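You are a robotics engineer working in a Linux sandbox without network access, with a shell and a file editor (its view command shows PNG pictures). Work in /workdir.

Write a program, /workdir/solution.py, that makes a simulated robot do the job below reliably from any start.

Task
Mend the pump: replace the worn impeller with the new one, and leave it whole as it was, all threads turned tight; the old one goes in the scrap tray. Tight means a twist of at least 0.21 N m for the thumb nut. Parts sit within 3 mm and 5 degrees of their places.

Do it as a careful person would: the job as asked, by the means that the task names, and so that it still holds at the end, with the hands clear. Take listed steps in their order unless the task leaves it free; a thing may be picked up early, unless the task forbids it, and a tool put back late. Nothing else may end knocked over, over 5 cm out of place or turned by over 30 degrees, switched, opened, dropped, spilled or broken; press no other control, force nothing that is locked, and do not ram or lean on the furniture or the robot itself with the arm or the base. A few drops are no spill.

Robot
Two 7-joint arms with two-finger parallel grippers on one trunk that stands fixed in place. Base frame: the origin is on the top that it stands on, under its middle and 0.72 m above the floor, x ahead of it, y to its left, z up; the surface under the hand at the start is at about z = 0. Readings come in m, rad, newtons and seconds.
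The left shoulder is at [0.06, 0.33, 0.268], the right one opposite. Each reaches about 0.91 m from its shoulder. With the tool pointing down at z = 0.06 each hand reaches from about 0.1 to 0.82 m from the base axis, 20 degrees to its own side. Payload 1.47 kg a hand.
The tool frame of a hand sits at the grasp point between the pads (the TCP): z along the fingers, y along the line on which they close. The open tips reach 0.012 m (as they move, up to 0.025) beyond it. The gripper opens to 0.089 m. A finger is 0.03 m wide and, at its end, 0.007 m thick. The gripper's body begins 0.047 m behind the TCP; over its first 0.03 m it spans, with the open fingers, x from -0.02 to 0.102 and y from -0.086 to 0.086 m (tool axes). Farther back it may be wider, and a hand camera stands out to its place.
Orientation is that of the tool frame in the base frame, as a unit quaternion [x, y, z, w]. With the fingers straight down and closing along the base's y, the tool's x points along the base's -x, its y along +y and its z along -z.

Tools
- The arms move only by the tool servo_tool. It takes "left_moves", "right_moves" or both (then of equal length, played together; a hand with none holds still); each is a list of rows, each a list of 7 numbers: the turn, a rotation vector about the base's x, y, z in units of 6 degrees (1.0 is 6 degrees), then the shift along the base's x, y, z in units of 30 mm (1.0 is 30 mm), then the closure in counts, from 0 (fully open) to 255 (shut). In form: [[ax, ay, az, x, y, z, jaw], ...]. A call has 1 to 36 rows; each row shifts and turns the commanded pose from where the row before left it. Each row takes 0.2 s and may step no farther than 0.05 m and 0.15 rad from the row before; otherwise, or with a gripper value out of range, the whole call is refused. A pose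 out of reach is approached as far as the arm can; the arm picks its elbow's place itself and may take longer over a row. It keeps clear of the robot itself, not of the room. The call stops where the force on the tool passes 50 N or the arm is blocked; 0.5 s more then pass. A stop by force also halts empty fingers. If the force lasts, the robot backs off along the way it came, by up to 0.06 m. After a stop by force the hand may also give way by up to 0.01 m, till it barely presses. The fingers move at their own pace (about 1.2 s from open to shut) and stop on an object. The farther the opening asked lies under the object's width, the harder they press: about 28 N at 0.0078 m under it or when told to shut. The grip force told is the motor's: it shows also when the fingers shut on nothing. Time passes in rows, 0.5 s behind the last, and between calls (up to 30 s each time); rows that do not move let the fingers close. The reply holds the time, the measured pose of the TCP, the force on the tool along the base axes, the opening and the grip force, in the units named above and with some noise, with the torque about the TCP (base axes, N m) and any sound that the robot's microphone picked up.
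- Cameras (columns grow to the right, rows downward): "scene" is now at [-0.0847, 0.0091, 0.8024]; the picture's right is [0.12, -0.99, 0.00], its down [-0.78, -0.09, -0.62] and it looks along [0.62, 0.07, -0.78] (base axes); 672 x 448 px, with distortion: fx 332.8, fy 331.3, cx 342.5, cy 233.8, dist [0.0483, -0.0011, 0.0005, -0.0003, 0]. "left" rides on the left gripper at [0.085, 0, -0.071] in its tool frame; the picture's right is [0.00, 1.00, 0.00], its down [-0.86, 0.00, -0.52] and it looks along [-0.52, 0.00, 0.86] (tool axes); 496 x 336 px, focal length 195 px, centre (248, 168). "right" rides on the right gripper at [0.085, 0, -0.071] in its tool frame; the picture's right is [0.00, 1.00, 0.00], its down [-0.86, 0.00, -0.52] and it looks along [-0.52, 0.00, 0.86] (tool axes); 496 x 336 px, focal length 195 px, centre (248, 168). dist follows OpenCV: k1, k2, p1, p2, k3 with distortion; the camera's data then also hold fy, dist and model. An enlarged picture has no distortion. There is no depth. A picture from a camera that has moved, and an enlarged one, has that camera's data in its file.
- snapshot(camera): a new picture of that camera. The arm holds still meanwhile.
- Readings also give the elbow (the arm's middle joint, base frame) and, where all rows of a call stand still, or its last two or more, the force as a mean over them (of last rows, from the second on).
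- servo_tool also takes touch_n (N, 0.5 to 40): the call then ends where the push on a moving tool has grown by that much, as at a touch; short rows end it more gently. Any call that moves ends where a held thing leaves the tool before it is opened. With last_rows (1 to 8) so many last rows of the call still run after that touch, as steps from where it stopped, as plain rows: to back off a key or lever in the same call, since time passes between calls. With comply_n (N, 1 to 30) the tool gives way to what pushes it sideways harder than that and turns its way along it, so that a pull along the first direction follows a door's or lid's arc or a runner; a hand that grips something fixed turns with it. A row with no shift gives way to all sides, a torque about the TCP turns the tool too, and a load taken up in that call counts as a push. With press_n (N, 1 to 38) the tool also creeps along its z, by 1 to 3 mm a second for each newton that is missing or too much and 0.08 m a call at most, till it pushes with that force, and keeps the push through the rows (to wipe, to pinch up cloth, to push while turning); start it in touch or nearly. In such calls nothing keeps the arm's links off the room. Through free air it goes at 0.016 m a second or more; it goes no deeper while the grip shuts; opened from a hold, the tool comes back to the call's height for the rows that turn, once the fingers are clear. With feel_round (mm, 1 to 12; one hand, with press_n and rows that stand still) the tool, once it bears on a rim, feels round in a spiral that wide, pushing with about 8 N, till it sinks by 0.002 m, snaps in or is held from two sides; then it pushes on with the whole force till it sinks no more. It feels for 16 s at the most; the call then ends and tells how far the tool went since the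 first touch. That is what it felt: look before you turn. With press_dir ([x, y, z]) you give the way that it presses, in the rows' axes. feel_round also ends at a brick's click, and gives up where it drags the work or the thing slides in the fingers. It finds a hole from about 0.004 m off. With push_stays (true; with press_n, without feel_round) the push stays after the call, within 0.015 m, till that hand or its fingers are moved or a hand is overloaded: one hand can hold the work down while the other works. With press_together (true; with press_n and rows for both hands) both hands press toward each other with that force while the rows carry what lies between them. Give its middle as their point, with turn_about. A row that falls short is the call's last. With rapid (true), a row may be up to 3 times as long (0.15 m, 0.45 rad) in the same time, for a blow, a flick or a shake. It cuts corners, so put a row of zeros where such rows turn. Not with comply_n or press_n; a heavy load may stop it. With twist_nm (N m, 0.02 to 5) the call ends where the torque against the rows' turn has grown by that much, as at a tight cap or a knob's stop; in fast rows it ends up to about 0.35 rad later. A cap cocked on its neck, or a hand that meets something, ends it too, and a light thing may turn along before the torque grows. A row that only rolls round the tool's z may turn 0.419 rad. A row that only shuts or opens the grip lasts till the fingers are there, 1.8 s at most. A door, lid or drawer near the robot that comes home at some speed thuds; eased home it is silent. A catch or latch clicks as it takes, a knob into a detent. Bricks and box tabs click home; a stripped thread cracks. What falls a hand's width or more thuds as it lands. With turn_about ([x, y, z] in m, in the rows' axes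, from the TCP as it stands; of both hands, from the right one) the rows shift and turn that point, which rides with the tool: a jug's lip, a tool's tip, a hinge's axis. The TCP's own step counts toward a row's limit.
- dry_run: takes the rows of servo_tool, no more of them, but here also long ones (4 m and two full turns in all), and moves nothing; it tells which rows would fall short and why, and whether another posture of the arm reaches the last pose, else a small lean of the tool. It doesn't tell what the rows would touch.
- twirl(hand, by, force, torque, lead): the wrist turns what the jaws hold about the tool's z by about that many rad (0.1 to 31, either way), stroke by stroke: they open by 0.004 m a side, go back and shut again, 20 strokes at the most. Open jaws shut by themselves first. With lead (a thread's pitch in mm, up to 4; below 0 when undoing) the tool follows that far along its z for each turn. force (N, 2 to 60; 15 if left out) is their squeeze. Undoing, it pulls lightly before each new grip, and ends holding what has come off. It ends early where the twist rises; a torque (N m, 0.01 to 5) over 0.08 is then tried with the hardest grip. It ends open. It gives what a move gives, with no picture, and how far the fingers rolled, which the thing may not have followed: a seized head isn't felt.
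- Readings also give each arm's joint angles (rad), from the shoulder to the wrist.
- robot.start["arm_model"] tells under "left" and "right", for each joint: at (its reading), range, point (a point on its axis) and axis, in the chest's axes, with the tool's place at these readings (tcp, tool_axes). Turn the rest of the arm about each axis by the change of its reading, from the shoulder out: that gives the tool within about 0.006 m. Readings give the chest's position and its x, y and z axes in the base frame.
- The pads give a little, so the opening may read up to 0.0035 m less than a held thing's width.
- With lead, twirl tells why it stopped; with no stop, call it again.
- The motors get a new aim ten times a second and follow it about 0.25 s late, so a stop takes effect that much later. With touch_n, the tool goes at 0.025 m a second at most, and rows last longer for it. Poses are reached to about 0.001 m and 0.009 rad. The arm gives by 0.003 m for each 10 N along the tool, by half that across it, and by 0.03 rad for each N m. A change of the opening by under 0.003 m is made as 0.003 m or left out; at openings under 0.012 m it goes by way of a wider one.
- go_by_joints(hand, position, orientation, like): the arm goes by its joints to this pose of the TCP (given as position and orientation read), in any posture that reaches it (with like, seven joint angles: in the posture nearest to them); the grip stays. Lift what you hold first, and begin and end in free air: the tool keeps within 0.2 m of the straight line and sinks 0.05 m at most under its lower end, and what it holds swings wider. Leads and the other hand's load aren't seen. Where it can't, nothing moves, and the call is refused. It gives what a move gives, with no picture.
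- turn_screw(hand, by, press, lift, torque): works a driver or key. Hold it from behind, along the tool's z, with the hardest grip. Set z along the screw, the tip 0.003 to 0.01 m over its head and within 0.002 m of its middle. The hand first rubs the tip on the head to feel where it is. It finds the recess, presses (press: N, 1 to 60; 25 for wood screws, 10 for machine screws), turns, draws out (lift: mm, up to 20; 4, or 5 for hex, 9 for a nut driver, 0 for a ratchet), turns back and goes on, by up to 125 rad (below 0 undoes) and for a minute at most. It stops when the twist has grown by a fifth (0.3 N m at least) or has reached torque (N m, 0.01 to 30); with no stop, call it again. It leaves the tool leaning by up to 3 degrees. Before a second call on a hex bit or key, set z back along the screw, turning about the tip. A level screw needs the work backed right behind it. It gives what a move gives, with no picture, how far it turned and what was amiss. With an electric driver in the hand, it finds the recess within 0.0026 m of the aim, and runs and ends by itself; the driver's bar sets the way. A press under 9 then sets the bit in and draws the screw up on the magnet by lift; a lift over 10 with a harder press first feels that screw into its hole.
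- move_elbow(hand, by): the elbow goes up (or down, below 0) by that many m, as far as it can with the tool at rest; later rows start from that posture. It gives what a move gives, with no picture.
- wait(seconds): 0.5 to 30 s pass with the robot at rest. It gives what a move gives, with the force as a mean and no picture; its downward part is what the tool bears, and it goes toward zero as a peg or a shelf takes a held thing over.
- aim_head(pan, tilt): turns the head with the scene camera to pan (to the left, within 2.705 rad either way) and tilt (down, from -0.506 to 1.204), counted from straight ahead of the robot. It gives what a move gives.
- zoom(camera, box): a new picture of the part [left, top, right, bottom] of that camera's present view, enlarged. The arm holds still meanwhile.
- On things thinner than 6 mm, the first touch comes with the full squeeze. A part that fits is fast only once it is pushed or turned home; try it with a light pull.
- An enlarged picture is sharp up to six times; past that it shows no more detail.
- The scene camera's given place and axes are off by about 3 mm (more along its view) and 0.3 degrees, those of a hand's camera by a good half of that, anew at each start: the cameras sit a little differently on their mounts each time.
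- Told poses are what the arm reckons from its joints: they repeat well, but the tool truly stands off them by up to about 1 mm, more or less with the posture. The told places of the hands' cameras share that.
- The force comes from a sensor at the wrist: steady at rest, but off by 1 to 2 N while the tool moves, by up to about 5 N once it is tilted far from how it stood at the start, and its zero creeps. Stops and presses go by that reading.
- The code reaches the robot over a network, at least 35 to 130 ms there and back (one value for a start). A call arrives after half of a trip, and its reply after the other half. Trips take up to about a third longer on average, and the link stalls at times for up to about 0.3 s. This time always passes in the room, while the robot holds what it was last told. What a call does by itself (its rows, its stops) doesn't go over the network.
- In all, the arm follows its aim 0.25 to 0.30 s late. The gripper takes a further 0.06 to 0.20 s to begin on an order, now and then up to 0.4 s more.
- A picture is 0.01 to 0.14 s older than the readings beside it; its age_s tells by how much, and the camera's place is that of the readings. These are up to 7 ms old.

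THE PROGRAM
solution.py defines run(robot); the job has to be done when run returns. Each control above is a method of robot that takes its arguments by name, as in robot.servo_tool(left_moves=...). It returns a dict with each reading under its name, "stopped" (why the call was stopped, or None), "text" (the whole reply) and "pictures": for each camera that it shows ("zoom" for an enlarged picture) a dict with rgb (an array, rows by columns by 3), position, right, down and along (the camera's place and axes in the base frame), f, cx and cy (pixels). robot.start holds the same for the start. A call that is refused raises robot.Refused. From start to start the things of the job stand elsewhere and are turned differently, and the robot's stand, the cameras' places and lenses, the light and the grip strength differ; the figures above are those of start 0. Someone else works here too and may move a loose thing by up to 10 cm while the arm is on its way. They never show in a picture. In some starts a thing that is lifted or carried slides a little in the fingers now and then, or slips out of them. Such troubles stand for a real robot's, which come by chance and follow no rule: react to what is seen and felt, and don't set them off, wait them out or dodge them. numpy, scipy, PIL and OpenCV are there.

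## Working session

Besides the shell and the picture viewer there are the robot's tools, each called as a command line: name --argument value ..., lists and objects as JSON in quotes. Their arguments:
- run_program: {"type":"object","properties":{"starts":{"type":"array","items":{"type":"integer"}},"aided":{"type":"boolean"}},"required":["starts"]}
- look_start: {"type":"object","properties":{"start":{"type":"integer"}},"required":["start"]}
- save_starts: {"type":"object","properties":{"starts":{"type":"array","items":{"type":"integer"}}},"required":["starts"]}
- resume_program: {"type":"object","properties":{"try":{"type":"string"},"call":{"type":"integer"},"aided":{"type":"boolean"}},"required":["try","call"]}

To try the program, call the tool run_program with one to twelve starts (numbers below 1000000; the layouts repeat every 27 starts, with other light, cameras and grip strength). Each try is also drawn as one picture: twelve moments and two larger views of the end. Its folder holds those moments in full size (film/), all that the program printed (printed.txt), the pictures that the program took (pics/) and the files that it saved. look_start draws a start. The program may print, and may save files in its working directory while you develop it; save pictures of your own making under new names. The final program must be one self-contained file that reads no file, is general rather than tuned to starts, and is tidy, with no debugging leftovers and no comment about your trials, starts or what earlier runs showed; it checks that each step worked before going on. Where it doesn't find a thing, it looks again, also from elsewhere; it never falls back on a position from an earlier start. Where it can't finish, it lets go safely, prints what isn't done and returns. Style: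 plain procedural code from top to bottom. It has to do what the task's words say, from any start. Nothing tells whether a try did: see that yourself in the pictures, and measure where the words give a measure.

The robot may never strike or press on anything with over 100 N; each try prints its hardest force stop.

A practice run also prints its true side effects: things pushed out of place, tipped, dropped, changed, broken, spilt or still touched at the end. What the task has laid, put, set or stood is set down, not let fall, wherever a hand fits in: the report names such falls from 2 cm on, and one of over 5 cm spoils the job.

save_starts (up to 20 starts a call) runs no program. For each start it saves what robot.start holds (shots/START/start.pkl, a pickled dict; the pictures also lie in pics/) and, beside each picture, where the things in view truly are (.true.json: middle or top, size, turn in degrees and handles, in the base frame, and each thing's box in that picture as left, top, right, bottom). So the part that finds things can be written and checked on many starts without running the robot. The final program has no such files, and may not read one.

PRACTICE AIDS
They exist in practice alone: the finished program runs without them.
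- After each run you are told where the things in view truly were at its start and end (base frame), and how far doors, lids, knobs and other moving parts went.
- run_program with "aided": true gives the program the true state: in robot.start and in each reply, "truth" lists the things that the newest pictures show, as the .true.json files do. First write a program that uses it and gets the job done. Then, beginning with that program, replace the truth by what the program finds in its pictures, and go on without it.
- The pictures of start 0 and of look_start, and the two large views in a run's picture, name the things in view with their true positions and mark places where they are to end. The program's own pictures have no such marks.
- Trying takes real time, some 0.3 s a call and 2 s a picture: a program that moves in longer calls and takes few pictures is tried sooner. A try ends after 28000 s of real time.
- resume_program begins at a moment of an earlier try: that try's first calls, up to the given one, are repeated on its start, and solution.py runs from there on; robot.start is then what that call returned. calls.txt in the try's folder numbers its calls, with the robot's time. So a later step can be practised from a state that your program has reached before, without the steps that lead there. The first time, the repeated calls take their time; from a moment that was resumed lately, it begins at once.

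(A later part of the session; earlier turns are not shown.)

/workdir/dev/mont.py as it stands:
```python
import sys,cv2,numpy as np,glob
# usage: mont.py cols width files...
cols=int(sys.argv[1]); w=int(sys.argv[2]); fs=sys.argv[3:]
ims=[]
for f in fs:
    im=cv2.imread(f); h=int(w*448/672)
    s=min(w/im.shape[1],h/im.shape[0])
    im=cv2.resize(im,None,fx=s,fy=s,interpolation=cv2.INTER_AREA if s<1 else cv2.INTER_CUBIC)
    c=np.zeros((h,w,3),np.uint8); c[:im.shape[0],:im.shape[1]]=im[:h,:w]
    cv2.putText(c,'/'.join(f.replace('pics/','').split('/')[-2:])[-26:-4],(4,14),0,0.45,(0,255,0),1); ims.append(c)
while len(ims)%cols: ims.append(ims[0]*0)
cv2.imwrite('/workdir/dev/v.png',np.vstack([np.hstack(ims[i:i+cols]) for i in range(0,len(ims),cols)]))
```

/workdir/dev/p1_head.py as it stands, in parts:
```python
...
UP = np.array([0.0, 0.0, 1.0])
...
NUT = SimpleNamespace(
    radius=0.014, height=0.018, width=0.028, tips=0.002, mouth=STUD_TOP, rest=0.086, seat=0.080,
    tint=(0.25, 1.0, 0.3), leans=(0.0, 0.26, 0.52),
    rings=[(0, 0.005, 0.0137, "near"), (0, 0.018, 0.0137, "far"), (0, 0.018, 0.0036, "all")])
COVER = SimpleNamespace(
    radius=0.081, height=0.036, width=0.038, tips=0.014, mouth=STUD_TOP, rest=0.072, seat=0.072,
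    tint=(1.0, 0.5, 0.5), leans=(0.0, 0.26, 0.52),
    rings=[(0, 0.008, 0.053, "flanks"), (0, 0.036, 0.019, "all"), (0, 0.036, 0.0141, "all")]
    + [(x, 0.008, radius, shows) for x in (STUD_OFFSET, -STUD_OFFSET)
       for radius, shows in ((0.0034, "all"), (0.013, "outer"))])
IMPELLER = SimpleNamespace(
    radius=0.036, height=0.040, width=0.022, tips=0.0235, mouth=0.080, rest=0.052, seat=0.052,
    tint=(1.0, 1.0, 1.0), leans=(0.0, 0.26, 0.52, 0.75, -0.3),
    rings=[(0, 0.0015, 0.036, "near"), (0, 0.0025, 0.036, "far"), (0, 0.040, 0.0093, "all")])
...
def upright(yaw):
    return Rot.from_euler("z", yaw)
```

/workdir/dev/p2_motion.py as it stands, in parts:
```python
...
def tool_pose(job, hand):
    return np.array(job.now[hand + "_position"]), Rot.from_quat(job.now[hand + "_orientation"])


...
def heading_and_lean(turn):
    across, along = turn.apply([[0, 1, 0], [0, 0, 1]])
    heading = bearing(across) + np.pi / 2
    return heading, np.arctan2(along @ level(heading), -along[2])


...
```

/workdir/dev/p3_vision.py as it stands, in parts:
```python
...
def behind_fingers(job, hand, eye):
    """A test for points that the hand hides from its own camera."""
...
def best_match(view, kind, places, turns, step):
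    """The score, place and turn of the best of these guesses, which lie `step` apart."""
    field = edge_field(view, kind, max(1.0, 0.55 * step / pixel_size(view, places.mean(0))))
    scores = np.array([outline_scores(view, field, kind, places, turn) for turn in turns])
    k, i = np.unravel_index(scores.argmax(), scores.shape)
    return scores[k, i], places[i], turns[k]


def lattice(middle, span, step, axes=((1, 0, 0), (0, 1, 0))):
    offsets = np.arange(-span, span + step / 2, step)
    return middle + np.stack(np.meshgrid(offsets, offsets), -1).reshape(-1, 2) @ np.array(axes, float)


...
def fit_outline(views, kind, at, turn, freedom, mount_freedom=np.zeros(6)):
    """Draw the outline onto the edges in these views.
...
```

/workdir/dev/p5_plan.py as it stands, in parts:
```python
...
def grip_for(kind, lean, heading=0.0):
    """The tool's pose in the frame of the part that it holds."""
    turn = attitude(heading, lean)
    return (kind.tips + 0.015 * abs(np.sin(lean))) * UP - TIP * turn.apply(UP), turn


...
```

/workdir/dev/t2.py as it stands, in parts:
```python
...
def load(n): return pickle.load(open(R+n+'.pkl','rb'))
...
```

```bash
cd /workdir; cat dev/p5_plan.py dev/p6_steps.py dev/tail.py
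```

```text
# ---------------------------------------------------------------- choosing a hand, a grip and a place

def grip_for(kind, lean, heading=0.0):
    """The tool's pose in the frame of the part that it holds."""
    turn = attitude(heading, lean)
    return (kind.tips + 0.015 * abs(np.sin(lean))) * UP - TIP * turn.apply(UP), turn


def holding(grip, foot, yaw):
    """The tool's pose when the part stands upright at `foot`."""
    return foot + upright(yaw).apply(grip[0]), upright(yaw) * grip[1]


def held_at(job, hand, part):
    """The place and turn of the part in the hand."""
    position, turn = tool_pose(job, hand)
    own = turn * part.grip[1].inv()
    return position - own.apply(part.grip[0]), own


def obstacles(job, part, foot):
    """Upright cylinders (x, y, radius, top) that a hand must keep clear of with the part at `foot`."""
    things = [(shoulder, 0.065, 0.34) for shoulder in SHOULDER.values()] + [(np.array([-0.01, 0.0]), 0.06, 1.0)]
    if foot[2] < 0.04:
        things += [(job.pump.at, 0.053, 0.08), (job.pump.at, 0.095, 0.012)]
        things += [(nut.seat, radius, top) for nut in job.nuts for radius, top in ((0.018, 0.072), (0.003, STUD_TOP))]
        for other in job.parts:
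            if other is not part and not other.lost:
                things += [(other.at, other.kind.radius, other.at[2] + other.kind.tips),
                           (other.at, other.kind.width / 2, other.at[2] + other.kind.height)]
    if apart(foot, job.tray.at) > TRAY_WIDTH / 2:
        things.append((job.tray.at, 0.09, TRAY_RIM))
    return np.array([[*at[:2], radius, top] for at, radius, top in things])


def on_map(image, points):
    cells = np.round((points[..., :2] - GRID[0, 0, :2]) / CELL).astype(int)
    cells = np.clip(cells, 0, np.array(image.shape) - 1)
    return image[cells[..., 0], cells[..., 1]]


def efforts(job, hand, part, grip, foot, yaws):
    """How awkward it is to hold the part at `foot` at each yaw; 0 is easy, over 15 not worth a try."""
    turned = Rot.from_rotvec(np.outer(yaws, UP))
    positions, axes = foot + turned.apply(grip[0]), (turned * grip[1]).as_matrix()
    balls = positions[:, None] + (axes @ HAND_SHAPE[:, :3].T).transpose(0, 2, 1)

    wrists = balls[:, -1] - SHOULDER[hand]
    reach = np.hypot(apart(wrists) - 0.076, wrists[:, 2])
    effort = np.maximum(0.24 - reach, reach - 0.56).clip(0) / 0.03 + 20 * ((reach < 0.14) | (reach > 0.645))

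    spins = yaws + heading_and_lean(grip[1])[0] - bearing(foot - SHOULDER[hand]) - SIDE[hand] * SPIN_MIDDLE
    effort += 0.1 * abs(wrap(spins)) + (abs(wrap(spins)) - 2.0).clip(0) * 2 + 20 * (abs(wrap(spins)) > SPIN_LIMIT)

    things = obstacles(job, part, foot)
    gaps = np.hypot((apart(balls[:, :, None], things) - things[:, 2]).clip(0),
                    (balls[:, :, None, 2] - things[:, 3]).clip(0)).min(-1) - HAND_SHAPE[:, 3]
    effort += ((0.025 - gaps).clip(0) / 0.01).sum(1) + 10 * (gaps < -0.003).any(1)
    return effort + ((HAND_SHAPE[:, 3] + 0.02 - on_map(job.headroom, balls)).clip(0) / 0.1).sum(1)


def yaws_for(job, part, foot):
    """The ways round that the part may be put at `foot`."""
    if part.kind is not COVER:
        return HEADINGS
    return (job.pump.yaw if foot is part.seat else part.yaw) + np.array([0, np.pi])


def way_to(job, hand, part, grip, foot, first=()):
    """The easiest yaw at which the hand can bring the part to `foot` after the poses `first`, or None."""
    yaws = yaws_for(job, part, foot)
    effort = efforts(job, hand, part, grip, foot, yaws) + (np.array([0, 5]) if part.kind is COVER else 0)
    start = stance_of(hand, first[-1], SIDE[hand] * SPIN_MIDDLE) if first else present_stance(job, hand)
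    for k in np.argsort(effort)[:12]:
        onward = route(hand, start, holding(grip, foot, yaws[k]), travel_height(job, part))
        if effort[k] < 15 and can_follow(job, hand, [*first, *onward]):
            return yaws[k]
    return None


def choose_grasp(job, part, goal):
    """A hand, grip and yaw to take the part with and, if there is a goal, to bring it there; or None."""
    straight = goal is part.seat or (part.seated and part.kind is not IMPELLER)
    options = []
    for hand, lean in product(SIDE, (0.0,) if straight else part.kind.leans):
        grip = grip_for(part.kind, lean)
        yaws = yaws_for(job, part, part.at)
        effort = efforts(job, hand, part, grip, part.at, yaws) + 3 * abs(lean) + 2 * (hand != job.hand)
        if goal is not None:
            effort += efforts(job, hand, part, grip, goal, yaws_for(job, part, goal)).min()
        options += [(cost, hand, lean, yaw) for cost, yaw in zip(effort, yaws) if cost < 17]
    options.sort()
    for hand in dict.fromkeys(option[1] for option in options):
        take_hand(job, hand)
        dead_ends = set()
        for _, _, lean, heading in (option for option in options if option[1] == hand):
            yaw = part.yaw if part.kind is COVER else heading
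            grip = grip_for(part.kind, lean, heading - yaw)
            grasp = holding(grip, part.at, yaw)
            poses = route(hand, present_stance(job, hand), raised(grasp, HOVER), travel_height(job)) + [grasp]
            if lean in dead_ends or not can_follow(job, hand, poses):
                continue
            if goal is None or way_to(job, hand, part, grip, goal, poses) is not None:
                return hand, grip, yaw
            dead_ends.add(lean)
    return None


def free_spots(job, hand, part):
    """Places on the bare bench for the part in this hand, the handiest first."""
    spots = GRID[::4, ::4].reshape(-1, 3)
    spots = spots[apart(spots, job.pump.at) < 0.4]
    room = np.minimum(on_map(CELL * ndimage.distance_transform_edt(job.bare), spots), on_map(job.headroom, spots))
    things = np.vstack([obstacles(job, part, np.zeros(3))] + [[*at[:2], 0.03, 0] for at in job.bad_spots])
    room = np.minimum(room, (apart(spots[:, None], things) - things[:, 2]).min(1)) - part.kind.radius
    goal = job.tray.at if part is job.worn else part.seat
    hands = {hand, min(SIDE, key=lambda other: 2 * (other != hand) + min(
        efforts(job, other, part, grip_for(part.kind, lean), goal, HEADINGS).min() + 3 * abs(lean)
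        for lean in (part.kind.leans if part is job.worn else (0.0,))))}
    cost = apart(spots, job.pump.at) + 3 * (0.07 - room).clip(0) + 10 * (room < 0.015)
    for user in hands:
        cost += 3 * (abs(apart(spots, SHOULDER[user]) - 0.46) - 0.13).clip(0)
    chosen = []
    for k in np.argsort(cost):
        if cost[k] < 10 and len(chosen) < 8 and all(apart(spots[k], spot) > 0.05 for spot in chosen):
            chosen.append(spots[k])
    return chosen


# ---------------------------------------------------------------- handling a part

def roll_range(job, hand):
    """How far the last joint can turn either way at the present place."""
    ends = []
    for limit in (-SPIN_LIMIT, SPIN_LIMIT):
        angle = limit - spin_joint(job, hand)
        rows = roll_rows(job, hand, angle)
        short = first_short_row(job, hand, rows)
        ends.append(limit if short is None else spin_joint(job, hand) + angle * max(short - 0.5, 0) / len(rows))
    return ends


def calibrate(job, hand, thing):
    """Look at one thing from three sides to learn where it is and how the camera sits on the hand."""
    low, high = roll_range(job, hand)
    position, views = tool_pose(job, hand)[0], []
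    for spin, rise in zip(np.linspace(low, high, 7)[1::2], (0.02, 0.0, 0.01)):
        play(job, hand, roll_rows(job, hand, spin - spin_joint(job, hand)))
        follow(job, hand, [(position + rise * UP, tool_pose(job, hand)[1])])
        views.append(close_up(job, hand, thing.at + 0.6 * thing.kind.height * UP, thing.kind.radius + 0.02))
    fits = [fit_standing(view, thing, thing.at, 0.021) for view in views]
    middle = fit_standing(views[1], thing, np.median([fit.at for fit in fits], axis=0), 0.006)
    freedom = np.array([0.005, 0.005, 0, 0, 0, 0.05 * (thing.kind in (COVER, PUMP))])
    fit = fit_outline(views, thing.kind, np.mean([fit.at for fit in fits], axis=0), middle.turn, freedom,
                      np.array([0.002, 0.002, 0.003, 0.003, 0.003, 0.003]))
    if fit.share < 0.45:
        raise Setback(f"the {hand} camera's views do not agree")
    job.mount[hand] = fit.mount
    thing.at, thing.yaw = fit.at, bearing(fit.turn.apply([1, 0, 0]))
    place_seats(job)


def hover_over(job, hand, part, grip, yaw):
    job.jaw[hand] = 0.0
    travel(job, hand, raised(holding(grip, part.at, yaw), HOVER))


def look_at(job, hand, part):
    """From over its place, measure where a part stands. Tells whether it is there."""
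    view = close_up(job, hand, part.at + 0.5 * part.kind.height * UP, part.kind.radius + 0.02)
    fit = fit_standing(view, part, part.at, 0.004 if part.seated else 0.018)
    if fit.share > 0.45:
        part.at, part.yaw = fit.at, bearing(fit.turn.apply([1, 0, 0]))
    return fit.share > 0.45


def reach_for(job, part, goal):
    """Bring open fingers round a part, so that it can go on to `goal`. Gives the hand, or None."""
    for _ in range(4):
        if part.lost:
            find_part(job, part, part.at, 0.3)
        choice = choose_grasp(job, part, goal)
        if choice is None:
            return None
        hand, grip, part.yaw = choice
        hover_over(job, hand, part, grip, part.yaw)
        if hand not in job.mount and job.cover.seated:
            calibrate(job, hand, job.pump)
            continue
        if not look_at(job, hand, part):
            if part.seated:
                raise Setback(f"the {part.name} is not to be seen on the pump")
            find_part(job, part, part.at, 0.2, [snapshot(job, hand)])
        elif hand not in job.mount and goal is part.seat:
            calibrate(job, hand, part)
        else:
            break
    else:
        raise Setback(f"the {part.name} is not where it seemed to be")
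    grasp = holding(grip, part.at, part.yaw)
    play(job, hand, jaw_rows(job, hand, part.kind.width + (0.012 if part.kind is NUT and part.seated else 0.018)))
    settle(job, hand, raised(grasp, part.kind.height - part.kind.tips + 0.012))
    if feel(job, hand, grasp, 6):
        raise Setback(f"the fingers met something on the way to the {part.name}")
    settle(job, hand, grasp)
    return hand


def take_hold(job, hand, part):
    """Shut the fingers on a part that stands between them, and note how it sits in them."""
    if not holds(job, hand, part):
        play(job, hand, jaw_rows(job, hand, 0.0))
    if not holds(job, hand, part):
        raise Setback(f"the fingers missed the {part.name}")
    position, turn = tool_pose(job, hand)
    if part.kind is not COVER:
        part.yaw = heading_and_lean(turn)[0]
    own = upright(part.yaw).inv()
    part.grip, job.held = (own.apply(position - part.at) * [1, 0, 1], own * turn), part


def pick_up(job, part, goal=None):
    """Take a part off the pump or the bench. Gives the hand, or None if none can bring it to `goal`."""
    hand = reach_for(job, part, goal)
    if hand is None:
        return None
    if part.kind is NUT and part.seated:
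        unscrew(job, hand, part)
    take_hold(job, hand, part)
    lift = part.kind.mouth + 0.006 - part.at[2] if part.seated else 0.016
    force, part.seated = 36 if part.seated and part.kind is not NUT else 8, False
    if feel(job, hand, raised(tool_pose(job, hand), lift), force):
        raise Setback(f"the {part.name} does not lift")
    overhang = max(part.kind.radius + 0.028 - apart(part.at, nut.seat) for nut in job.nuts)
    if part.at[2] < 0.04 and overhang > 0:
        position, turn = tool_pose(job, hand)
        feel(job, hand, (position + (overhang + 0.005) * level(bearing(part.at - job.pump.at)), turn), 8)
    return hand


def check_grip(job, hand, part):
    """See whether the part has slid in the fingers, and allow for it."""
    at, turn = held_at(job, hand, part)
    view = close_up(job, hand, at + 0.5 * part.kind.height * UP, part.kind.radius + 0.012)
    fit = fit_held(view, part, at, turn)
    if fit.share > 0.4:
        position, tool = tool_pose(job, hand)
        part.grip = fit.turn.inv().apply(position - fit.at), fit.turn.inv() * tool


def let_go(job, hand, part):
    """Open the fingers round a part that stands by itself, and rise clear of it."""
    at, turn = held_at(job, hand, part)
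    part.at, part.yaw, job.held = at, bearing(turn.apply([1, 0, 0])), None
    play(job, hand, jaw_rows(job, hand, part.kind.width + 0.012))
    if feel(job, hand, raised(tool_pose(job, hand), part.kind.height - part.kind.tips + 0.008), 8):
        raise Setback(f"the fingers caught on the {part.name}")


def lower(job, hand, part, foot, yaw):
    """From over `foot`, set the part down there and let go of it."""
    check_grip(job, hand, part)
    pose = holding(part.grip, foot, yaw)
    follow(job, hand, [(pose[0] * [1, 1, 0] + tool_pose(job, hand)[0][2] * UP, pose[1])], 0.015)
    touched = feel(job, hand, raised(pose, 0.008), 4) or feel(job, hand, raised(pose, -0.012), 4, 0.002)
    if not touched or held_at(job, hand, part)[0][2] > foot[2] + 0.006:
        job.bad_spots.append(foot)
        raise Setback(f"the {part.name} found no firm footing")
    let_go(job, hand, part)
    part.at[2] = foot[2]


def put_on_bench(job, hand, part):
    for spot in free_spots(job, hand, part):
        yaw = way_to(job, hand, part, part.grip, spot)
        if yaw is not None:
            travel(job, hand, raised(holding(part.grip, spot, yaw), 0.05))
            return lower(job, hand, part, spot, yaw)
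    raise Setback(f"there is no room on the bench for the {part.name}")


def set_aside(job, part):
    """Move a part from where it is to a handy place on the bench."""
    hand = pick_up(job, part)
    if hand is None:
        raise Setback(f"neither hand can get at the {part.name}")
    put_on_bench(job, hand, part)


def carry(job, part, goal, rise):
    """Bring a part to `rise` over its goal, by way of the bench if need be. Gives the hand and the yaw."""
    hand = pick_up(job, part, goal)
    if hand is None:
        set_aside(job, part)
        hand = pick_up(job, part, goal)
    yaw = None if hand is None else way_to(job, hand, part, part.grip, goal)
    if yaw is None:
        raise Setback(f"neither hand can bring the {part.name} to its place")
    travel(job, hand, raised(holding(part.grip, goal, yaw), rise))
    return hand, yaw


# ---------------------------------------------------------------- the threads

def regrip_rows(job, hand, axis, spin):
    """Rows that let go of a nut, centre on its axis, roll the last joint to `spin` and grip again."""
    rows = jaw_rows(job, hand, NUT.width + 0.009)
    rows += rows_through(job, hand, [(axis, attitude(heading_and_lean(tool_pose(job, hand)[1])[0]))], 0.01, 0.1)
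    return rows + roll_rows(job, hand, spin - spin_joint(job, hand)) + jaw_rows(job, hand, 0.0)


def unscrew(job, hand, nut):
    """Turn a nut that stands between the fingers until a light pull lifts it."""
    low, high = roll_range(job, hand)
    axis, risen = tool_pose(job, hand)[0], 0.0
    if high - low < 1.0:
        raise Setback(f"the wrist has no room to turn the {nut.name}")
    for _ in range(int(10 * 2 * np.pi / (high - low)) + 1):
        play(job, hand, regrip_rows(job, hand, axis + risen * UP, low) + roll_rows(job, hand, high - low))
        if not holds(job, hand, nut):
            raise Setback(f"the fingers missed the {nut.name}")
        risen = min(risen + PITCH * (high - low) / (2 * np.pi), NUT.rest - nut.at[2])
        before = tool_pose(job, hand)
        if not feel(job, hand, raised(before, 0.008), 8):
            nut.at = nut.at + (risen + tool_pose(job, hand)[0][2] - before[0][2]) * UP
            return
    raise Setback(f"the {nut.name} does not come off its thread")


def run_down(job, hand, nut, axis):
    """Turn a nut clockwise, stroke by stroke, until it begins to bind."""
    low, high = roll_range(job, hand)
    if high - low < 1.0:
        raise Setback(f"the wrist has no room to turn the {nut.name}")
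    for _ in range(int(9 * 2 * np.pi / (high - low)) + 1):
        rows = regrip_rows(job, hand, axis + 0.0005 * UP, high)
        play(job, hand, rows + [[0, 0, 0, 0, 0, -PITCH / 0.03, job.jaw[hand]]])
        if not holds(job, hand, nut):
            raise Setback(f"the fingers missed the {nut.name}")
        if play(job, hand, roll_rows(job, hand, low - high), twist_nm=0.15):
            return play(job, hand, regrip_rows(job, hand, axis, (low + high) / 2))
    raise Setback(f"the {nut.name} does not take its thread")


def screw_tight(job, hand, nut):
    """Turn home a nut that has been put on its stud and stands between the fingers."""
    axis = holding(grip_for(NUT, 0.0), nut.seat, 0.0)[0]
    for twist in TIGHT_TWISTS:
        run_down(job, hand, nut, axis)
        reply = call(job, "twirl", hand=hand, by=4.0, force=30, lead=PITCH * 1000, torque=twist)
        play(job, hand, jaw_rows(job, hand, NUT.width + 0.012))
        if "rose to the torque" in reply["text"]:
            return
    raise Setback(f"the {nut.name} does not turn tight")


# ---------------------------------------------------------------- the steps of the job

def push_on(job, hand, part, yaw):
    """From over its seat, find the pin with the part and push it down on it."""
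    kind = part.kind

    def pose(offset, height):
        return holding(part.grip, part.seat * [1, 1, 0] + offset + height * UP, yaw)

    probes = [np.zeros(3)] + [radius * level(yaw + k * np.pi / 3) for radius in (0.0017, 0.0033)
                              for k in (0, 3, 1, 4, 2, 5)]
    for offset in probes:
        check_grip(job, hand, part)
        settle(job, hand, pose(offset, kind.mouth + 0.005))
        feel(job, hand, pose(offset, kind.rest - 0.004), 5, 0.002)
        if held_at(job, hand, part)[0][2] < kind.mouth - 0.004:
            break
        feel(job, hand, pose(offset, kind.mouth + 0.005), 8)
    else:
        raise Setback(f"the {part.name} does not find its pin")
    for force in (12, 25, 38):
        if held_at(job, hand, part)[0][2] < kind.rest + 0.0015:
            return
        feel(job, hand, raised(tool_pose(job, hand), kind.rest - 0.003 - force / 2500
                               - held_at(job, hand, part)[0][2]), force, 0.001)
    if held_at(job, hand, part)[0][2] > kind.rest + 0.0025:
        raise Setback(f"the {part.name} does not go home")


def check_seated(job, hand, part):
    """Look at a part that has been put on the pump and measure how it sits."""
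    travel(job, hand, raised(holding(grip_for(part.kind, 0.0, heading_and_lean(tool_pose(job, hand)[1])[0]),
                                     part.seat, 0.0), HOVER))
    play(job, hand, jaw_rows(job, hand, FULL_OPENING))
    view = close_up(job, hand, part.seat + 0.5 * part.kind.height * UP, part.kind.radius + 0.02)
    heights = part.seat + np.outer(np.arange(-0.002, 0.03, 0.001), UP)
    _, at, turn = best_match(view, part.kind, heights, [upright(part.yaw)], 0.0015)
    fit = fit_outline([view], part.kind, at, turn, np.array([0.0005, 0.0005, 0.005, 0, 0, 0.01]))
    part.at = fit.at
    if fit.share < 0.45 or np.linalg.norm(fit.at - part.seat) > 0.0025:
        raise Setback(f"the {part.name} does not sit right")


def refit(job, part):
    """Put a part on the pump; a nut is turned tight."""
    hand, yaw = carry(job, part, part.seat, part.kind.mouth + 0.015 - part.kind.seat)
    push_on(job, hand, part, yaw)
    part.seated = True
    if part.kind is NUT:
        part.at, job.held = part.seat, None
        screw_tight(job, hand, part)
    else:
        let_go(job, hand, part)
    check_seated(job, hand, part)


def in_tray(job, at):
    inside = upright(job.tray.yaw).inv().apply(at - job.tray.at)
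    return abs(inside[:2]).max() < TRAY_WIDTH / 2 - IMPELLER.radius


def scrap(job, part):
    """Lay a part in the scrap tray."""
    hand, yaw = carry(job, part, job.tray.at, 0.08)
    for _ in range(3):
        expected = job.tray.at
        find_tray(job, [snapshot(job, hand)])
        if apart(job.tray.at, expected) < 0.015:
            break
        yaw = way_to(job, hand, part, part.grip, job.tray.at)
        if yaw is None:
            raise Setback("the scrap tray is out of this hand's reach")
        travel(job, hand, raised(holding(part.grip, job.tray.at, yaw), 0.08))
    lower(job, hand, part, job.tray.at, yaw)
    hover_over(job, hand, part, part.grip, yaw)
    find_tray(job, [snapshot(job, hand)])
    if not look_at(job, hand, part) or not in_tray(job, part.at):
        raise Setback(f"the {part.name} is not in the scrap tray")


def recover(job):
    """After a setback, free the hand: stand what it holds on the bench, and rise."""
    hand = job.hand
    if hand is None:
        return
    if job.held is None:
        play(job, hand, jaw_rows(job, hand, job.now[hand + "_gripper_width"] + 0.01))
    position, turn = tool_pose(job, hand)
    if feel(job, hand, raised((position, turn), max(travel_height(job, job.held) - position[2], 0.001)), 15):
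        raise Setback("the hand is caught")
    if job.held:
        put_on_bench(job, hand, job.held)


def persist(job, step, *arguments):
    """Do a step, and after a setback start it afresh."""
    for attempt in range(6):
        try:
            if attempt:
                recover(job)
            return step(job, *arguments)
        except Setback as setback:
            print("Setback:", setback)
    raise GiveUp("too many setbacks")


def withdraw(job):
    """Let go safely and take the hand clear of the work."""
    try:
        recover(job)
        if job.hand:
            park(job, job.hand)
    except Setback as setback:
        print("The hand could not be taken clear:", setback)


def run(robot):
    nowhere = np.zeros(3)
    nuts = [new_part("thumb nut", NUT, "red", nowhere, 0.0, True) for _ in range(2)]
    cover = new_part("pump cover", COVER, "grey", nowhere, 0.0, True)
    worn = new_part("worn impeller", IMPELLER, "brown", nowhere, 0.0, True)
    new = new_part("new impeller", IMPELLER, "white", nowhere, 0.0, False)
    job = SimpleNamespace(
        robot=robot, now=dict(robot.start), jaw={"left": 0.0, "right": 0.0}, hand=None, held=None, mount={},
        pump=SimpleNamespace(kind=PUMP), tray=SimpleNamespace(), nuts=nuts, cover=cover, worn=worn, new=new,
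        parts=[*nuts, cover, worn, new], false_sights=[], bad_spots=[])
    steps = [("find the pump, the tray and the new impeller", survey),
             ("take off the first nut", set_aside, nuts[0]),
             ("take off the second nut", set_aside, nuts[1]),
             ("take off the cover", set_aside, cover),
             ("lay the worn impeller in the scrap tray", scrap, worn),
             ("fit the new impeller", refit, new),
             ("fit the cover", refit, cover),
             ("fit and tighten the first nut", refit, nuts[0]),
             ("fit and tighten the second nut", refit, nuts[1])]
    try:
        while steps:
            persist(job, *steps[0][1:])
            steps.pop(0)
        print("The pump is mended.")
    except GiveUp as reason:
        print(f"Stopped, as {reason}. Not done:", "; ".join(step[0] for step in steps))
    withdraw(job)


# ======== development logging ========
import pickle, time, traceback
np.set_printoptions(precision=4, suppress=True, linewidth=170)
DEV = SimpleNamespace(job=None, n=0, calls=0, dry=0, truth={})
def log(*a): print(f"[{DEV.job.now['time']:6.1f} #{DEV.calls}]" if DEV.job else "", *a, flush=True)
def mm(v): return np.round(np.asarray(v) * 1000, 1).tolist()
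def true_of(part, near):
    t = DEV.job.now.get("truth")
    if not t: return None
    t = t["things"] if isinstance(t, dict) else t
    c = [x for x in t if x["name"] == getattr(part, "name", "pump cover")]
    if not c: return None
    x = min(c, key=lambda x: np.linalg.norm(np.array(x["centre"]) - near))
    return x
def versus(part, at, turn=None):
    h = part.kind.height / 2 * (turn.apply(UP) if turn is not None else UP)
    x = true_of(part, at + h)
    return "" if x is None else f"err {mm(at + h - x['centre'])} true tilt {x.get('tilt')} yaw {x['yaw']}"
_call = call
def call(job, control, **k):
    DEV.job = job; DEV.calls += 1
    r = _call(job, control, **k)
    if control == "dry_run":
        DEV.dry += 1
        if "would fall short" in r["text"] and DEV.dry < 400: print("      dry:", r["text"].split("would fall short")[1][:110].replace("\n", " "))
    elif control == "twirl": log("twirl", k["torque"], " | ".join(l for l in r["text"].split("\n") if not l.startswith(("time", "left_", "right_", "chest", "head")))[:330])
    elif control == "servo_tool":
        h = "left" if "left_moves" in k else "right"
        odd = [l for l in r["text"].split("\n") if not l.startswith(("time", "left_", "right_", "chest", "head", "stopped", "truth", "left j", "right j")) and "asked" not in l and l.strip()]
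        if r["stopped"] or odd or np.linalg.norm(r[h + "_contact_force"]) > 8:
            log("   stop" if r["stopped"] else "   note", {a: b for a, b in k.items() if "moves" not in a}, "" if "asked" in str(r["stopped"]) else r["stopped"], mm(r[h + "_position"]), r[h + "_contact_force"], r[h + "_moment"][2], r[h + "_gripper_width"], " ".join(odd)[:200])
    return r
def keep_view(view, tag, kind=None, fit=None):
    DEV.n += 1
    im = (cv2.cvtColor(view.lab, cv2.COLOR_Lab2BGR) * 255).round().clip(0, 255).astype(np.uint8)
    raw = {k: v for k, v in vars(view).items() if k not in ("lab", "hidden")}
    pickle.dump((raw, cv2.imencode(".png", im)[1], {k: v for k, v in DEV.job.now.items() if k != "pictures"}, DEV.job.hand, fit and (fit.at, fit.turn.as_quat())), open(f"v{DEV.n:03d}_{tag}.pkl", "wb"))
    if fit is not None:
        p, _ = outline(kind, fit.turn.inv().apply(view.at - fit.at), 64)
        for q in project(view, fit.at + fit.turn.apply(p)): cv2.circle(im, (int(q[0] * 8), int(q[1] * 8)), 7, (0, 255, 0), -1, cv2.LINE_AA, 3)
    cv2.imwrite(f"v{DEV.n:03d}_{tag}.jpg", im)
    return f"v{DEV.n:03d}"
_fit_standing = fit_standing
def fit_standing(view, part, at, span, *a, **k):
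    f = _fit_standing(view, part, at, span, *a, **k)
    log("  look", getattr(part, "name", "pump"), keep_view(view, "stand", part.kind, f), "at", mm(f.at), "moved", mm(f.at - at)[:2], f"share {f.share:.2f}", versus(part, f.at))
    return f
_fit_held = fit_held
def fit_held(view, part, at, turn):
    f = _fit_held(view, part, at, turn)
    log("  held", part.name, keep_view(view, "held", part.kind, f), "slid", mm(turn.inv().apply(f.at - at)), np.degrees((turn.inv() * f.turn).as_rotvec()).round(1)[1:], f"share {f.share:.2f}", versus(part, f.at, f.turn))
    return f
_fit_outline = fit_outline
def fit_outline(views, kind, at, turn, freedom, mount_freedom=np.zeros(6)):
    f = _fit_outline(views, kind, at, turn, freedom, mount_freedom)
    if mount_freedom.any(): log("  calibrated", mm(f.mount), "at", mm(f.at), f"yaw {np.degrees(bearing(f.turn.apply([1,0,0]))):.2f} share {f.share:.2f}")
    elif freedom[0] == 0.0005: log("  seated?", keep_view(views[0], "seat", kind, f), mm(f.at), f"share {f.share:.2f}")
    return f
_snapshot = snapshot
def snapshot(job, camera):
    v = _snapshot(job, camera); log("  snapshot", camera, keep_view(v, camera)); return v
def traced(name, show):
    inner = globals()[name]
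    def outer(*a, **k):
        r = inner(*a, **k); log(" ", name, show(r, *a)); return r
    globals()[name] = outer
traced("choose_grasp", lambda r, job, part, goal: (part.name, r and (r[0], np.round(heading_and_lean(upright(r[2]) * r[1][1]), 2).tolist())))
traced("roll_range", lambda r, job, hand: (np.round(r, 2).tolist(), "J7", spin_joint(job, hand), "spin", round(present_stance(job, hand)[3], 2)))
traced("spot_tray", lambda r, *a: (round(r[0], 2), r[1] is not None and mm(r[1])))
traced("spot_part", lambda r, job, view, part, *a: (part.name, round(float(r[0]), 2), r[1] is not None and mm(r[1])))
traced("let_go", lambda r, job, hand, part: (part.name, mm(part.at)))
traced("push_on", lambda r, job, hand, part, yaw: (part.name, "off seat", mm(held_at(job, hand, part)[0] - part.seat), job.now[hand + "_contact_force"]))
_persist = persist
def persist(job, step, *a):
    DEV.job = job
    pickle.dump({k: v for k, v in vars(job).items() if k not in ("robot", "now")}, open(f"job_{DEV.calls}.pkl", "wb"))
    log("==", step.__name__, *[p.name for p in a], "dry runs", DEV.dry)
    return _persist(job, step, *a)
```

```bash
cd /workdir; ls runs | tail -20; ls runs/015* | head -80 | tr '\n' ' '; echo; cat dev/e3.py; cat dev/vis.py; cat dev/mock.py
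```

```text
012_start35
013_start38
013_start40
013_start41
013_start46
013_start47
013_start48
013_start51
014_start0
015_start0
016_start12
016_start16
016_start25
016_start26
016_start36
016_start39
016_start43
016_start52
016_start53
016_start9
calls.txt film film.png job_0.pkl job_107.pkl job_131.pkl job_155.pkl job_200.pkl job_5.pkl job_52.pkl job_86.pkl pics printed.txt solution.py v001_scene.jpg v001_scene.pkl v002_stand.jpg v002_stand.pkl v003_stand.jpg v003_stand.pkl v004_stand.jpg v004_stand.pkl v005_stand.jpg v005_stand.pkl v006_stand.jpg v006_stand.pkl v007_held.jpg v007_held.pkl v008_stand.jpg v008_stand.pkl v009_held.jpg v009_held.pkl v010_stand.jpg v010_stand.pkl v011_held.jpg v011_held.pkl v012_stand.jpg v012_stand.pkl v013_left.jpg v013_left.pkl v014_held.jpg v014_held.pkl v015_left.jpg v015_left.pkl v016_stand.jpg v016_stand.pkl v017_stand.jpg v017_stand.pkl v018_held.jpg v018_held.pkl v019_seat.jpg v019_seat.pkl v020_stand.jpg v020_stand.pkl v021_stand.jpg v021_stand.pkl v022_left.jpg v022_left.pkl v023_left.jpg v023_left.pkl v024_stand.jpg v024_stand.pkl v025_held.jpg v025_held.pkl v026_seat.jpg v026_seat.pkl v027_stand.jpg v027_stand.pkl v028_held.jpg v028_held.pkl v029_held.jpg v029_held.pkl v030_stand.jpg v030_stand.pkl v031_stand.jpg v031_stand.pkl v032_stand.jpg v032_stand.pkl v033_stand.jpg v033_stand.pkl 
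def set_aside(job, part):
    part = job.new; job.mount = {h: np.zeros(6) for h in SIDE}
    hand = pick_up(job, part)
    def rel(tag):
        x = true_of(part, tool_pose(job, hand)[0]); p, R = tool_pose(job, hand)
        log("REL", tag, "tcp", mm(p), "part in tool", x and mm(R.inv().apply(np.array(x["centre"]) - p)), x and (x["tilt"], round((x["yaw"] - np.degrees(heading_and_lean(R)[0])) % 360), x["foot_top_z"]), job.now[hand + "_gripper_width"], job.now[hand+"_grip_force"])
    rel("lifted")
    try:
        s = present_stance(job, hand); s[2] = 0.17
        follow(job, hand, [pose_of(hand, s)]); rel("up")
        for k in range(12):
            t = s.copy(); t[1] = (0.33, 0.55)[k % 2]; t[0] += 0.15 * (k % 3 - 1); t[3] = (0, 0.6)[k // 2 % 2]
            travel(job, hand, pose_of(hand, t)); rel(k)
        put_on_bench(job, hand, part)
    except Setback as e:
        log("REL setback", e); call(job, "wait", seconds=1); rel("after")
    raise GiveUp("experiment over")
def withdraw(job): pass
import pickle,sys,time,glob,os,json
exec(''.join(open(f).read() for f in sorted(glob.glob('/workdir/dev/p[1-6]_*.py'))))
np.set_printoptions(precision=4,suppress=True,linewidth=150)
def bgr(view): return (cv2.cvtColor(view.lab,cv2.COLOR_Lab2BGR)*255).clip(0,255).astype(np.uint8).copy()
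def draw(view,kind,at,turn,im=None):
    im=bgr(view) if im is None else im
    p,_=outline(kind,turn.inv().apply(view.at-at),64); w=at+turn.apply(p)
    for q,h in zip(project(view,w),view.hidden(w)): cv2.circle(im,(int(round(q[0]*8)),int(round(q[1]*8))),7,(255,0,255) if h else (0,255,0),-1,cv2.LINE_AA,3)
    return im
def tile(ims,cols,w=480,names=None,out='/workdir/dev/v.png'):
    h=w*ims[0].shape[0]//ims[0].shape[1]
    ims=[cv2.resize(i,(w,h),interpolation=cv2.INTER_AREA) for i in ims]
    for i,n in zip(ims,names or []): cv2.putText(i,str(n),(4,14),0,0.45,(0,255,255),1,cv2.LINE_AA)
    while len(ims)%cols: ims.append(ims[0]*0)
    cv2.imwrite(out,np.vstack([np.hstack(ims[i:i+cols]) for i in range(0,len(ims),cols)]))
def old(n,mount=np.zeros(6),hand='left'):
    c,S=pickle.load(open('/workdir/runs/'+n+'.pkl','rb')); job=SimpleNamespace(now=S,mount={hand:mount}); return hand_view(job,hand,c),job
# kinematic stand-in with perfect vision, to catch slips of the pen
exec(open('/workdir/dev/vis.py').read())
sys.path.insert(0,'/workdir/dev'); import geo
s=int(sys.argv[1]); st=geo.start(s)
class Robot:
    class Refused(Exception): pass
    def __init__(r): r.start=st; r.n=dict(st); r.turns=0
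    def servo_tool(r,touch_n=None,twist_nm=None,**k):
        (name,rows),=k.items(); h=name[:-6]; p=np.array(r.n[h+'_position']); R=Rot.from_quat(r.n[h+'_orientation']); stop=None
        assert 1<=len(rows)<=36
        for w in rows:
            w=np.array(w); rv=w[:3]*np.radians(6); assert np.linalg.norm(w[3:6])*.03<=.05 and np.linalg.norm(rv)<=(.419 if not w[3:6].any() else .15),w
            p=p+w[3:6]*.03; R=Rot.from_rotvec(rv)*R; r.n['time']+=.2
            part=J.held
            if touch_n and part and w[5]<0:
                z=(p-(R*part.grip[1].inv()).apply(part.grip[0]))[2]; floor=part.kind.rest if apart(p,J.pump.at)<.08 else 0.0
                if z<floor: p[2]+=floor-z; stop='as asked'; break
            j=list(r.n[h+'_joint angles']); j[6]=SIDE[h]*stance_of(h,(p,R),SIDE[h]*j[6])[3]; r.n[h+'_joint angles']=j
        if twist_nm: r.turns+=1; stop='as asked' if r.turns%7==0 else None
        if touch_n==8 and not J.held and w[6]==255: r.turns+=1; stop='as asked' if r.turns%7 else None
        kinds=[q.kind for q in sorted(J.parts,key=lambda q:np.linalg.norm(q.at+[0,0,.04]-p)) ]
        r.n.update({h+'_position':p,h+'_orientation':R.as_quat(),h+'_gripper_width':(J.held.kind if J.held else CUR[0].kind).width if w[6]==255 else .089*(1-w[6]/255),h+'_grip_force':28*(w[6]==255),'stopped':stop,'text':''}); r.n['time']+=.5
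        return dict(r.n)
    def dry_run(r,**k): return {'text':'ok'}
    def twirl(r,**k): return {'text':'rose to the torque'}
    def snapshot(r,camera): return {'pictures':st['pictures']}
    def zoom(r,camera,box): return {'pictures':{'zoom':st['pictures'][camera]}}
CUR=[None]; _p=persist
def persist(job,step,*a):
    global J; J=job; CUR[0]=a[0] if a else None; r=_p(job,step,*a)
    if a: print(' ',step.__name__,a[0].name,job.hand,a[0].at.round(3),np.round(heading_and_lean(tool_pose(job,job.hand)[1]),2),round(job.now['time']))
    else: globals()['find_tray']=lambda *a:None
    return r
def fit_outline(views,kind,at,turn,*a): return SimpleNamespace(at=at,turn=turn,share=1,mount=np.zeros(6))
_b=best_match
def best_match(view,kind,places,turns,step): return _b(view,kind,places,turns,step) if not CUR[0] else (1,places[2] if len(places)==32 else places.mean(0),turns[len(turns)//2])
print('start',s); run(Robot())
```

```bash
cd /workdir; grep -h "REL" runs/016_start53/printed.txt | cut -c1-190; echo; grep -h "REL" runs/016_start9/printed.txt | cut -c1-190; grep -h "slip\|left the" runs/016_start*/printed.txt | cut -c1-220; ls runs/016_start9; python3 - <<'E'
import pickle
raw,png,now,hand,fit=pickle.load(open('/workdir/runs/015_start0/v028_held.pkl','rb'))
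print(now['truth'])
E
```

```text
[  39.2 #15] REL lifted tcp [500.3, 226.0, 64.6] part in tool [0.8, 0.3, 29.6] (0, 10, [0.015, 0.056]) 0.0216 26.0
[  40.4 #16] REL up tcp [500.1, 226.1, 170.2] part in tool [1.0, 0.4, 29.2] (0, 10, [0.121, 0.161]) 0.0216 26.0
[  42.4 #17] REL 0 tcp [366.0, 207.0, 170.3] part in tool [1.0, -0.4, 29.3] (0, 12, [0.121, 0.161]) 0.0216 25.8
[  45.0 #18] REL 1 tcp [596.1, 204.1, 170.1] part in tool [1.0, -0.0, 29.1] (0, 12, [0.121, 0.161]) 0.0216 25.8
[  47.6 #19] REL 2 tcp [388.8, 303.7, 169.4] part in tool [1.4, 0.2, 29.4] (0, 11, [0.12, 0.16]) 0.0216 26.3
[  50.5 #20] REL 3 tcp [570.8, 123.6, 170.0] part in tool [1.0, -0.1, 29.0] (1, 12, [0.12, 0.161]) 0.0216 25.9
[  53.1 #21] REL 4 tcp [381.1, 254.6, 170.1] part in tool [1.4, 0.3, 29.1] (1, 12, [0.12, 0.161]) 0.0216 25.9
[  55.7 #22] REL 5 tcp [608.9, 284.9, 170.2] part in tool [1.2, -0.1, 29.2] (0, 12, [0.121, 0.161]) 0.0216 25.5
[  58.5 #23] REL 6 tcp [364.7, 206.6, 170.0] part in tool [1.5, -0.1, 29.0] (0, 12, [0.121, 0.161]) 0.0216 26.2
[  61.1 #24] REL 7 tcp [595.7, 203.6, 170.4] part in tool [1.3, 0.1, 29.4] (0, 12, [0.121, 0.161]) 0.0216 25.6
[  63.8 #25] REL 8 tcp [388.5, 302.7, 169.4] part in tool [0.7, 0.5, 29.4] (0, 12, [0.119, 0.16]) 0.0216 25.6
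[  66.6 #26] REL 9 tcp [570.0, 124.7, 170.5] part in tool [0.9, -0.4, 29.5] (0, 12, [0.121, 0.161]) 0.0216 25.7
[  69.2 #27] REL 10 tcp [381.7, 255.7, 169.6] part in tool [0.6, -0.3, 29.6] (0, 12, [0.12, 0.16]) 0.0216 26.1
[  71.8 #28] REL 11 tcp [608.8, 284.7, 170.2] part in tool [0.5, -0.2, 29.2] (0, 12, [0.121, 0.161]) 0.0216 25.9
[  73.8 #30] REL setback the new impeller slipped out of the fingers
[  75.4 #31] REL after tcp [533.2, 160.2, 175.7] part in tool [21.2, -53.4, 155.7] (0, 11, [0.0, 0.04]) 0.0 20.8

[  41.3 #16] REL lifted tcp [448.6, 200.5, 64.9] part in tool [0.5, 0.2, 28.9] (0, 176, [0.016, 0.056]) 0.022 27.9
[  42.5 #17] REL up tcp [448.1, 200.3, 169.9] part in tool [0.6, -0.2, 28.9] (0, 172, [0.121, 0.161]) 0.0216 27.6
[  46.5 #18] REL 0 tcp [354.1, 180.8, 170.4] part in tool [-0.1, -0.1, 29.4] (0, 172, [0.121, 0.161]) 0.0216 27.8
[  49.2 #19] REL 1 tcp [582.4, 155.6, 168.9] part in tool [0.5, 0.4, 28.9] (0, 172, [0.12, 0.16]) 0.0216 27.8
[  51.9 #20] REL 2 tcp [384.3, 274.4, 171.2] part in tool [0.9, -0.1, 29.2] (0, 171, [0.122, 0.162]) 0.0216 27.5
[  54.7 #21] REL 3 tcp [550.5, 79.5, 170.4] part in tool [0.5, -0.6, 29.4] (0, 171, [0.121, 0.161]) 0.0216 28.2
[  57.3 #22] REL 4 tcp [372.3, 226.8, 169.3] part in tool [0.7, -0.4, 29.3] (0, 171, [0.12, 0.161]) 0.0216 28.4
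[  59.3 #23] REL setback the new impeller slipped out of the fingers
[  60.9 #24] REL after tcp [552.1, 233.9, 175.3] part in tool [-54.4, 15.1, 155.2] (0, 167, [0.0, 0.04]) 0.0 20.5
[  80.3 #37]    stop {} stopped in row 7 (left hand): the held thing left the tool; the commanded pose is now the measured one [435.2, 177.9, 175.0] [0.0, 0.6, -0.6] 0.02 0.0 
[  80.3 #37] REL setback the new impeller slipped out of the fingers
[  49.1 #20]    stop {} stopped in row 6 (left hand): the held thing left the tool; the commanded pose is now the measured one [484.7, 250.9, 175.9] [0.3, 0.0, -0.4] 0.0 0.0 heard: thud
[  49.1 #20] REL setback the new impeller slipped out of the fingers
[  50.8 #20]    stop {} stopped in row 10 (left hand): the held thing left the tool; the commanded pose is now the measured one [383.9, 272.3, 170.6] [0.2, -0.2, 0.6] 0.01 0.0 heard: thud
[  50.8 #20] REL setback the new impeller slipped out of the fingers
[  73.8 #30]    stop {} stopped in row 7 (left hand): the held thing left the tool; the commanded pose is now the measured one [533.2, 160.2, 175.8] [0.3, -0.1, 0.0] 0.01 0.0 heard: thud
[  73.8 #30] REL setback the new impeller slipped out of the fingers
[  59.3 #23]    stop {} stopped in row 8 (left hand): the held thing left the tool; the commanded pose is now the measured one [551.8, 234.1, 175.3] [0.3, 0.7, 0.2] 0.02 0.0 heard: thud
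[  59.3 #23] REL setback the new impeller slipped out of the fingers
calls.txt
film
film.png
job_0.pkl
job_5.pkl
pics
printed.txt
solution.py
v001_scene.jpg
v001_scene.pkl
v002_stand.jpg
v002_stand.pkl
[{'name': 'new impeller', 'centre': [0.45, 0.06, 0.072], 'size': [0.072, 0.072, 0.04], 'yaw': -52.0, 'tilt': 0, 'foot_top_z': [0.052, 0.092]}, {'name': 'pump cover', 'centre': [0.45, 0.059, 0.09], 'size': [0.162, 0.106, 0.036], 'yaw': 180.0, 'tilt': 0, 'foot_top_z': [0.072, 0.108]}, {'name': 'thumb nut', 'centre': [0.405, 0.231, 0.009], 'size': [0.028, 0.028, 0.018], 'yaw': 163.0, 'tilt': 0, 'foot_top_z': [0.0, 0.018]}, {'name': 'thumb nut', 'centre': [0.381, 0.059, 0.119], 'size': [0.028, 0.028, 0.018], 'yaw': 166.0, 'tilt': 0, 'foot_top_z': [0.11, 0.128]}, {'name': 'worn impeller', 'centre': [0.676, -0.059, 0.024], 'size': [0.072, 0.072, 0.04], 'yaw': 179.0, 'tilt': 0, 'foot_top_z': [0.004, 0.044]}, {'name': 'scrap', 'top': [0.67, -0.06, 0.004], 'size': [0.136, 0.136], 'yaw': 180.0}, {'name': 'scrap tray', 'centre': [0.67, -0.06, 0.018], 'size': [0.15, 0.15, 0.035], 'yaw': 180.0, 'tilt': 0, 'foot_top_z': [0.0, 0.035]}, {'name': 'leaflet', 'centre': [0.646, -0.262, 0.133], 'size': [0.42, 0.193, 0.265], 'yaw': 180.0, 'tilt': 0, 'foot_top_z': [0.0, 0.265]}]
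```

```bash
cd /workdir; python3 dev/mont.py 3 480 runs/015_start0/v007_held.jpg runs/015_start0/v028_held.jpg runs/015_start0/v011_held.jpg runs/015_start0/v025_held.jpg runs/015_start0/v014_held.jpg runs/015_start0/v018_held.jpg
```

```text
(no output)
```

View /workdir/dev/v.png

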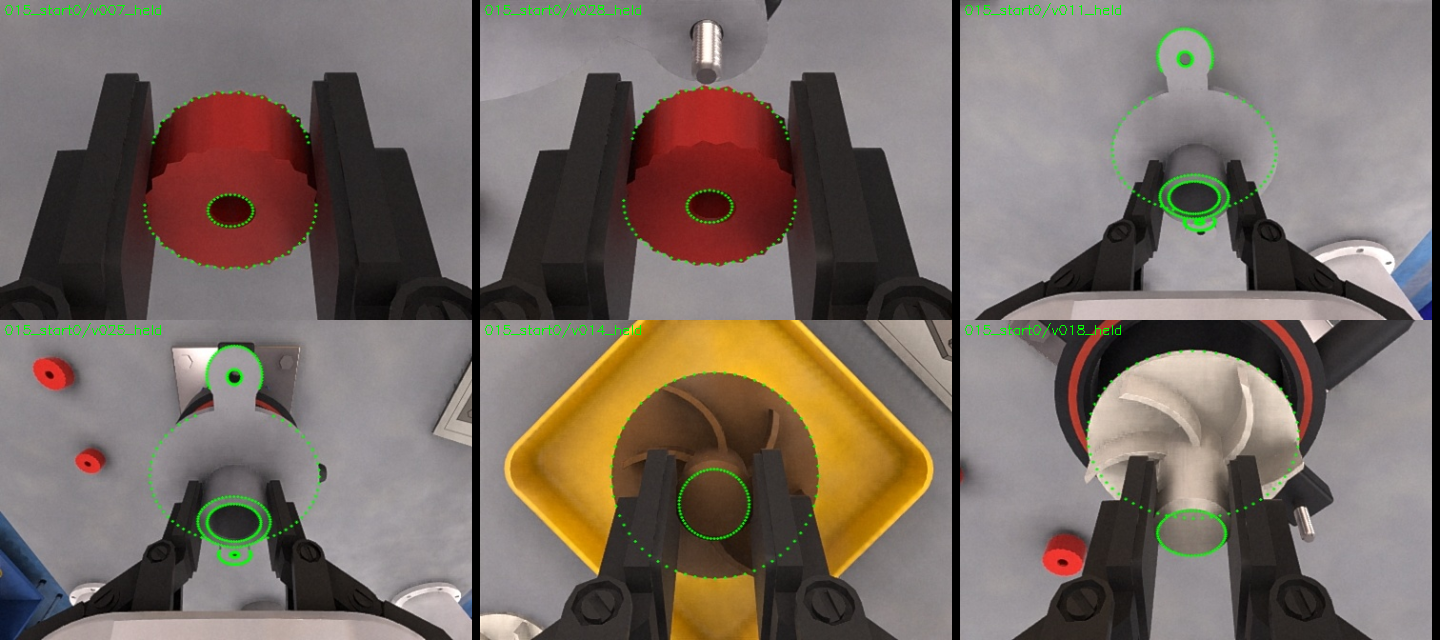

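```bash
cd /workdir; cat > dev/t7.py <<'E'
exec(open('/workdir/dev/vis.py').read())
def load(f):
    raw,png,now,hand,fit=pickle.load(open(f,'rb'))
    rgb=cv2.imdecode(png,1)[...,::-1]
    v=SimpleNamespace(**raw,lab=cv2.cvtColor(rgb.astype(np.float32)/255,cv2.COLOR_RGB2Lab))
    job=SimpleNamespace(now=now); v.hidden=behind_fingers(job,hand,v.at) if hand else (lambda p:p[:,2]>9)
    return v,job,hand,fit
if __name__=='__main__':
  for f in sorted(glob.glob('/workdir/runs/01[56]*/v*_held.pkl')):
    v,job,hand,fit=load(f); w=job.now[hand+'_gripper_width']
    kind=min((NUT,COVER,IMPELLER),key=lambda k:abs(k.width-w))
    p,R=tool_pose(job,hand); h,l=heading_and_lean(R)
    g=grip_for(kind,l); own=R*g[1].inv(); at=p-own.apply(g[0])
    yaws=np.radians(np.arange(-8,9,2)) if kind is COVER else [0]
    s,a,t=best_match(v,kind,lattice(at,0.003,0.001),[own*upright(y) for y in yaws],0.001)
    r=fit_outline([v],kind,a,t,np.array([0.003,0.003,0,0,0,0.05*(kind is COVER)]))
    x=min(job.now['truth'],key=lambda x:np.linalg.norm(np.array(x.get('centre',[9,9,9]))-p))
    tr=np.array(x['centre'])-own.apply(UP)*kind.height/2
    print(f[14:],x['name'],'score %.2f share %.2f'%(s,r.share),'shift',(own.inv().apply(r.at-at)*1000).round(1),'true',(own.inv().apply(tr-at)*1000).round(1),'yaw',np.degrees((own.inv()*r.turn).as_rotvec()[2]).round(1))
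E
python3 dev/t7.py
```

```text
015_start0/v007_held.pkl thumb nut score 0.71 share 1.00 shift [-1.8 -0.7  0. ] true [-1.7  0.2  0.3] yaw 0.0
015_start0/v009_held.pkl thumb nut score 0.70 share 0.99 shift [-2.3 -0.7  0. ] true [-1.4  0.5  0. ] yaw 0.0
015_start0/v011_held.pkl pump cover score 0.37 share 0.29 shift [ 1.7 -0.7  0. ] true [ 0.3  0.3 -2.8] yaw 4.0
015_start0/v014_held.pkl worn impeller score 0.62 share 0.84 shift [-1.  -0.6 -0. ] true [-1.8  0.4 -0.7] yaw 0.0
015_start0/v018_held.pkl new impeller score 0.67 share 0.79 shift [ 0.6 -1.2 -0. ] true [ 0.4 -0.3 -0.3] yaw 0.0
015_start0/v025_held.pkl pump cover score 0.72 share 0.84 shift [ 0.7 -0.6 -0. ] true [1.5 0.2 0.5] yaw -0.3
015_start0/v028_held.pkl thumb nut score 0.72 share 0.99 shift [-0.6 -1.   0. ] true [-0.1 -0.   0.4] yaw 0.0
015_start0/v029_held.pkl thumb nut score 0.66 share 1.00 shift [-0.3 -1.2  0. ] true [-0.2  0.1  0.7] yaw 0.0
016_start16/v003_held.pkl new impeller score 0.64 share 0.95 shift [0.3 0.4 0. ] true [ 0.3 -0.3  0.4] yaw 0.0
016_start26/v003_held.pkl new impeller score 0.69 share 0.87 shift [-1.4  2.6  0. ] true [ 1.2 -0.5  0.4] yaw 0.0
016_start39/v003_held.pkl new impeller score 0.58 share 0.64 shift [ 1.1 -3.1 -0. ] true [-0.3  0.2  0.1] yaw 0.0
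016_start43/v003_held.pkl new impeller score 0.67 share 0.91 shift [-0.1 -1.5 -0. ] true [-1.3  0.1 -0.6] yaw 0.0
016_start52/v003_held.pkl new impeller score 0.53 share 0.70 shift [ 0.3 -0.5  0. ] true [4.1 0.2 0.4] yaw 0.0
```

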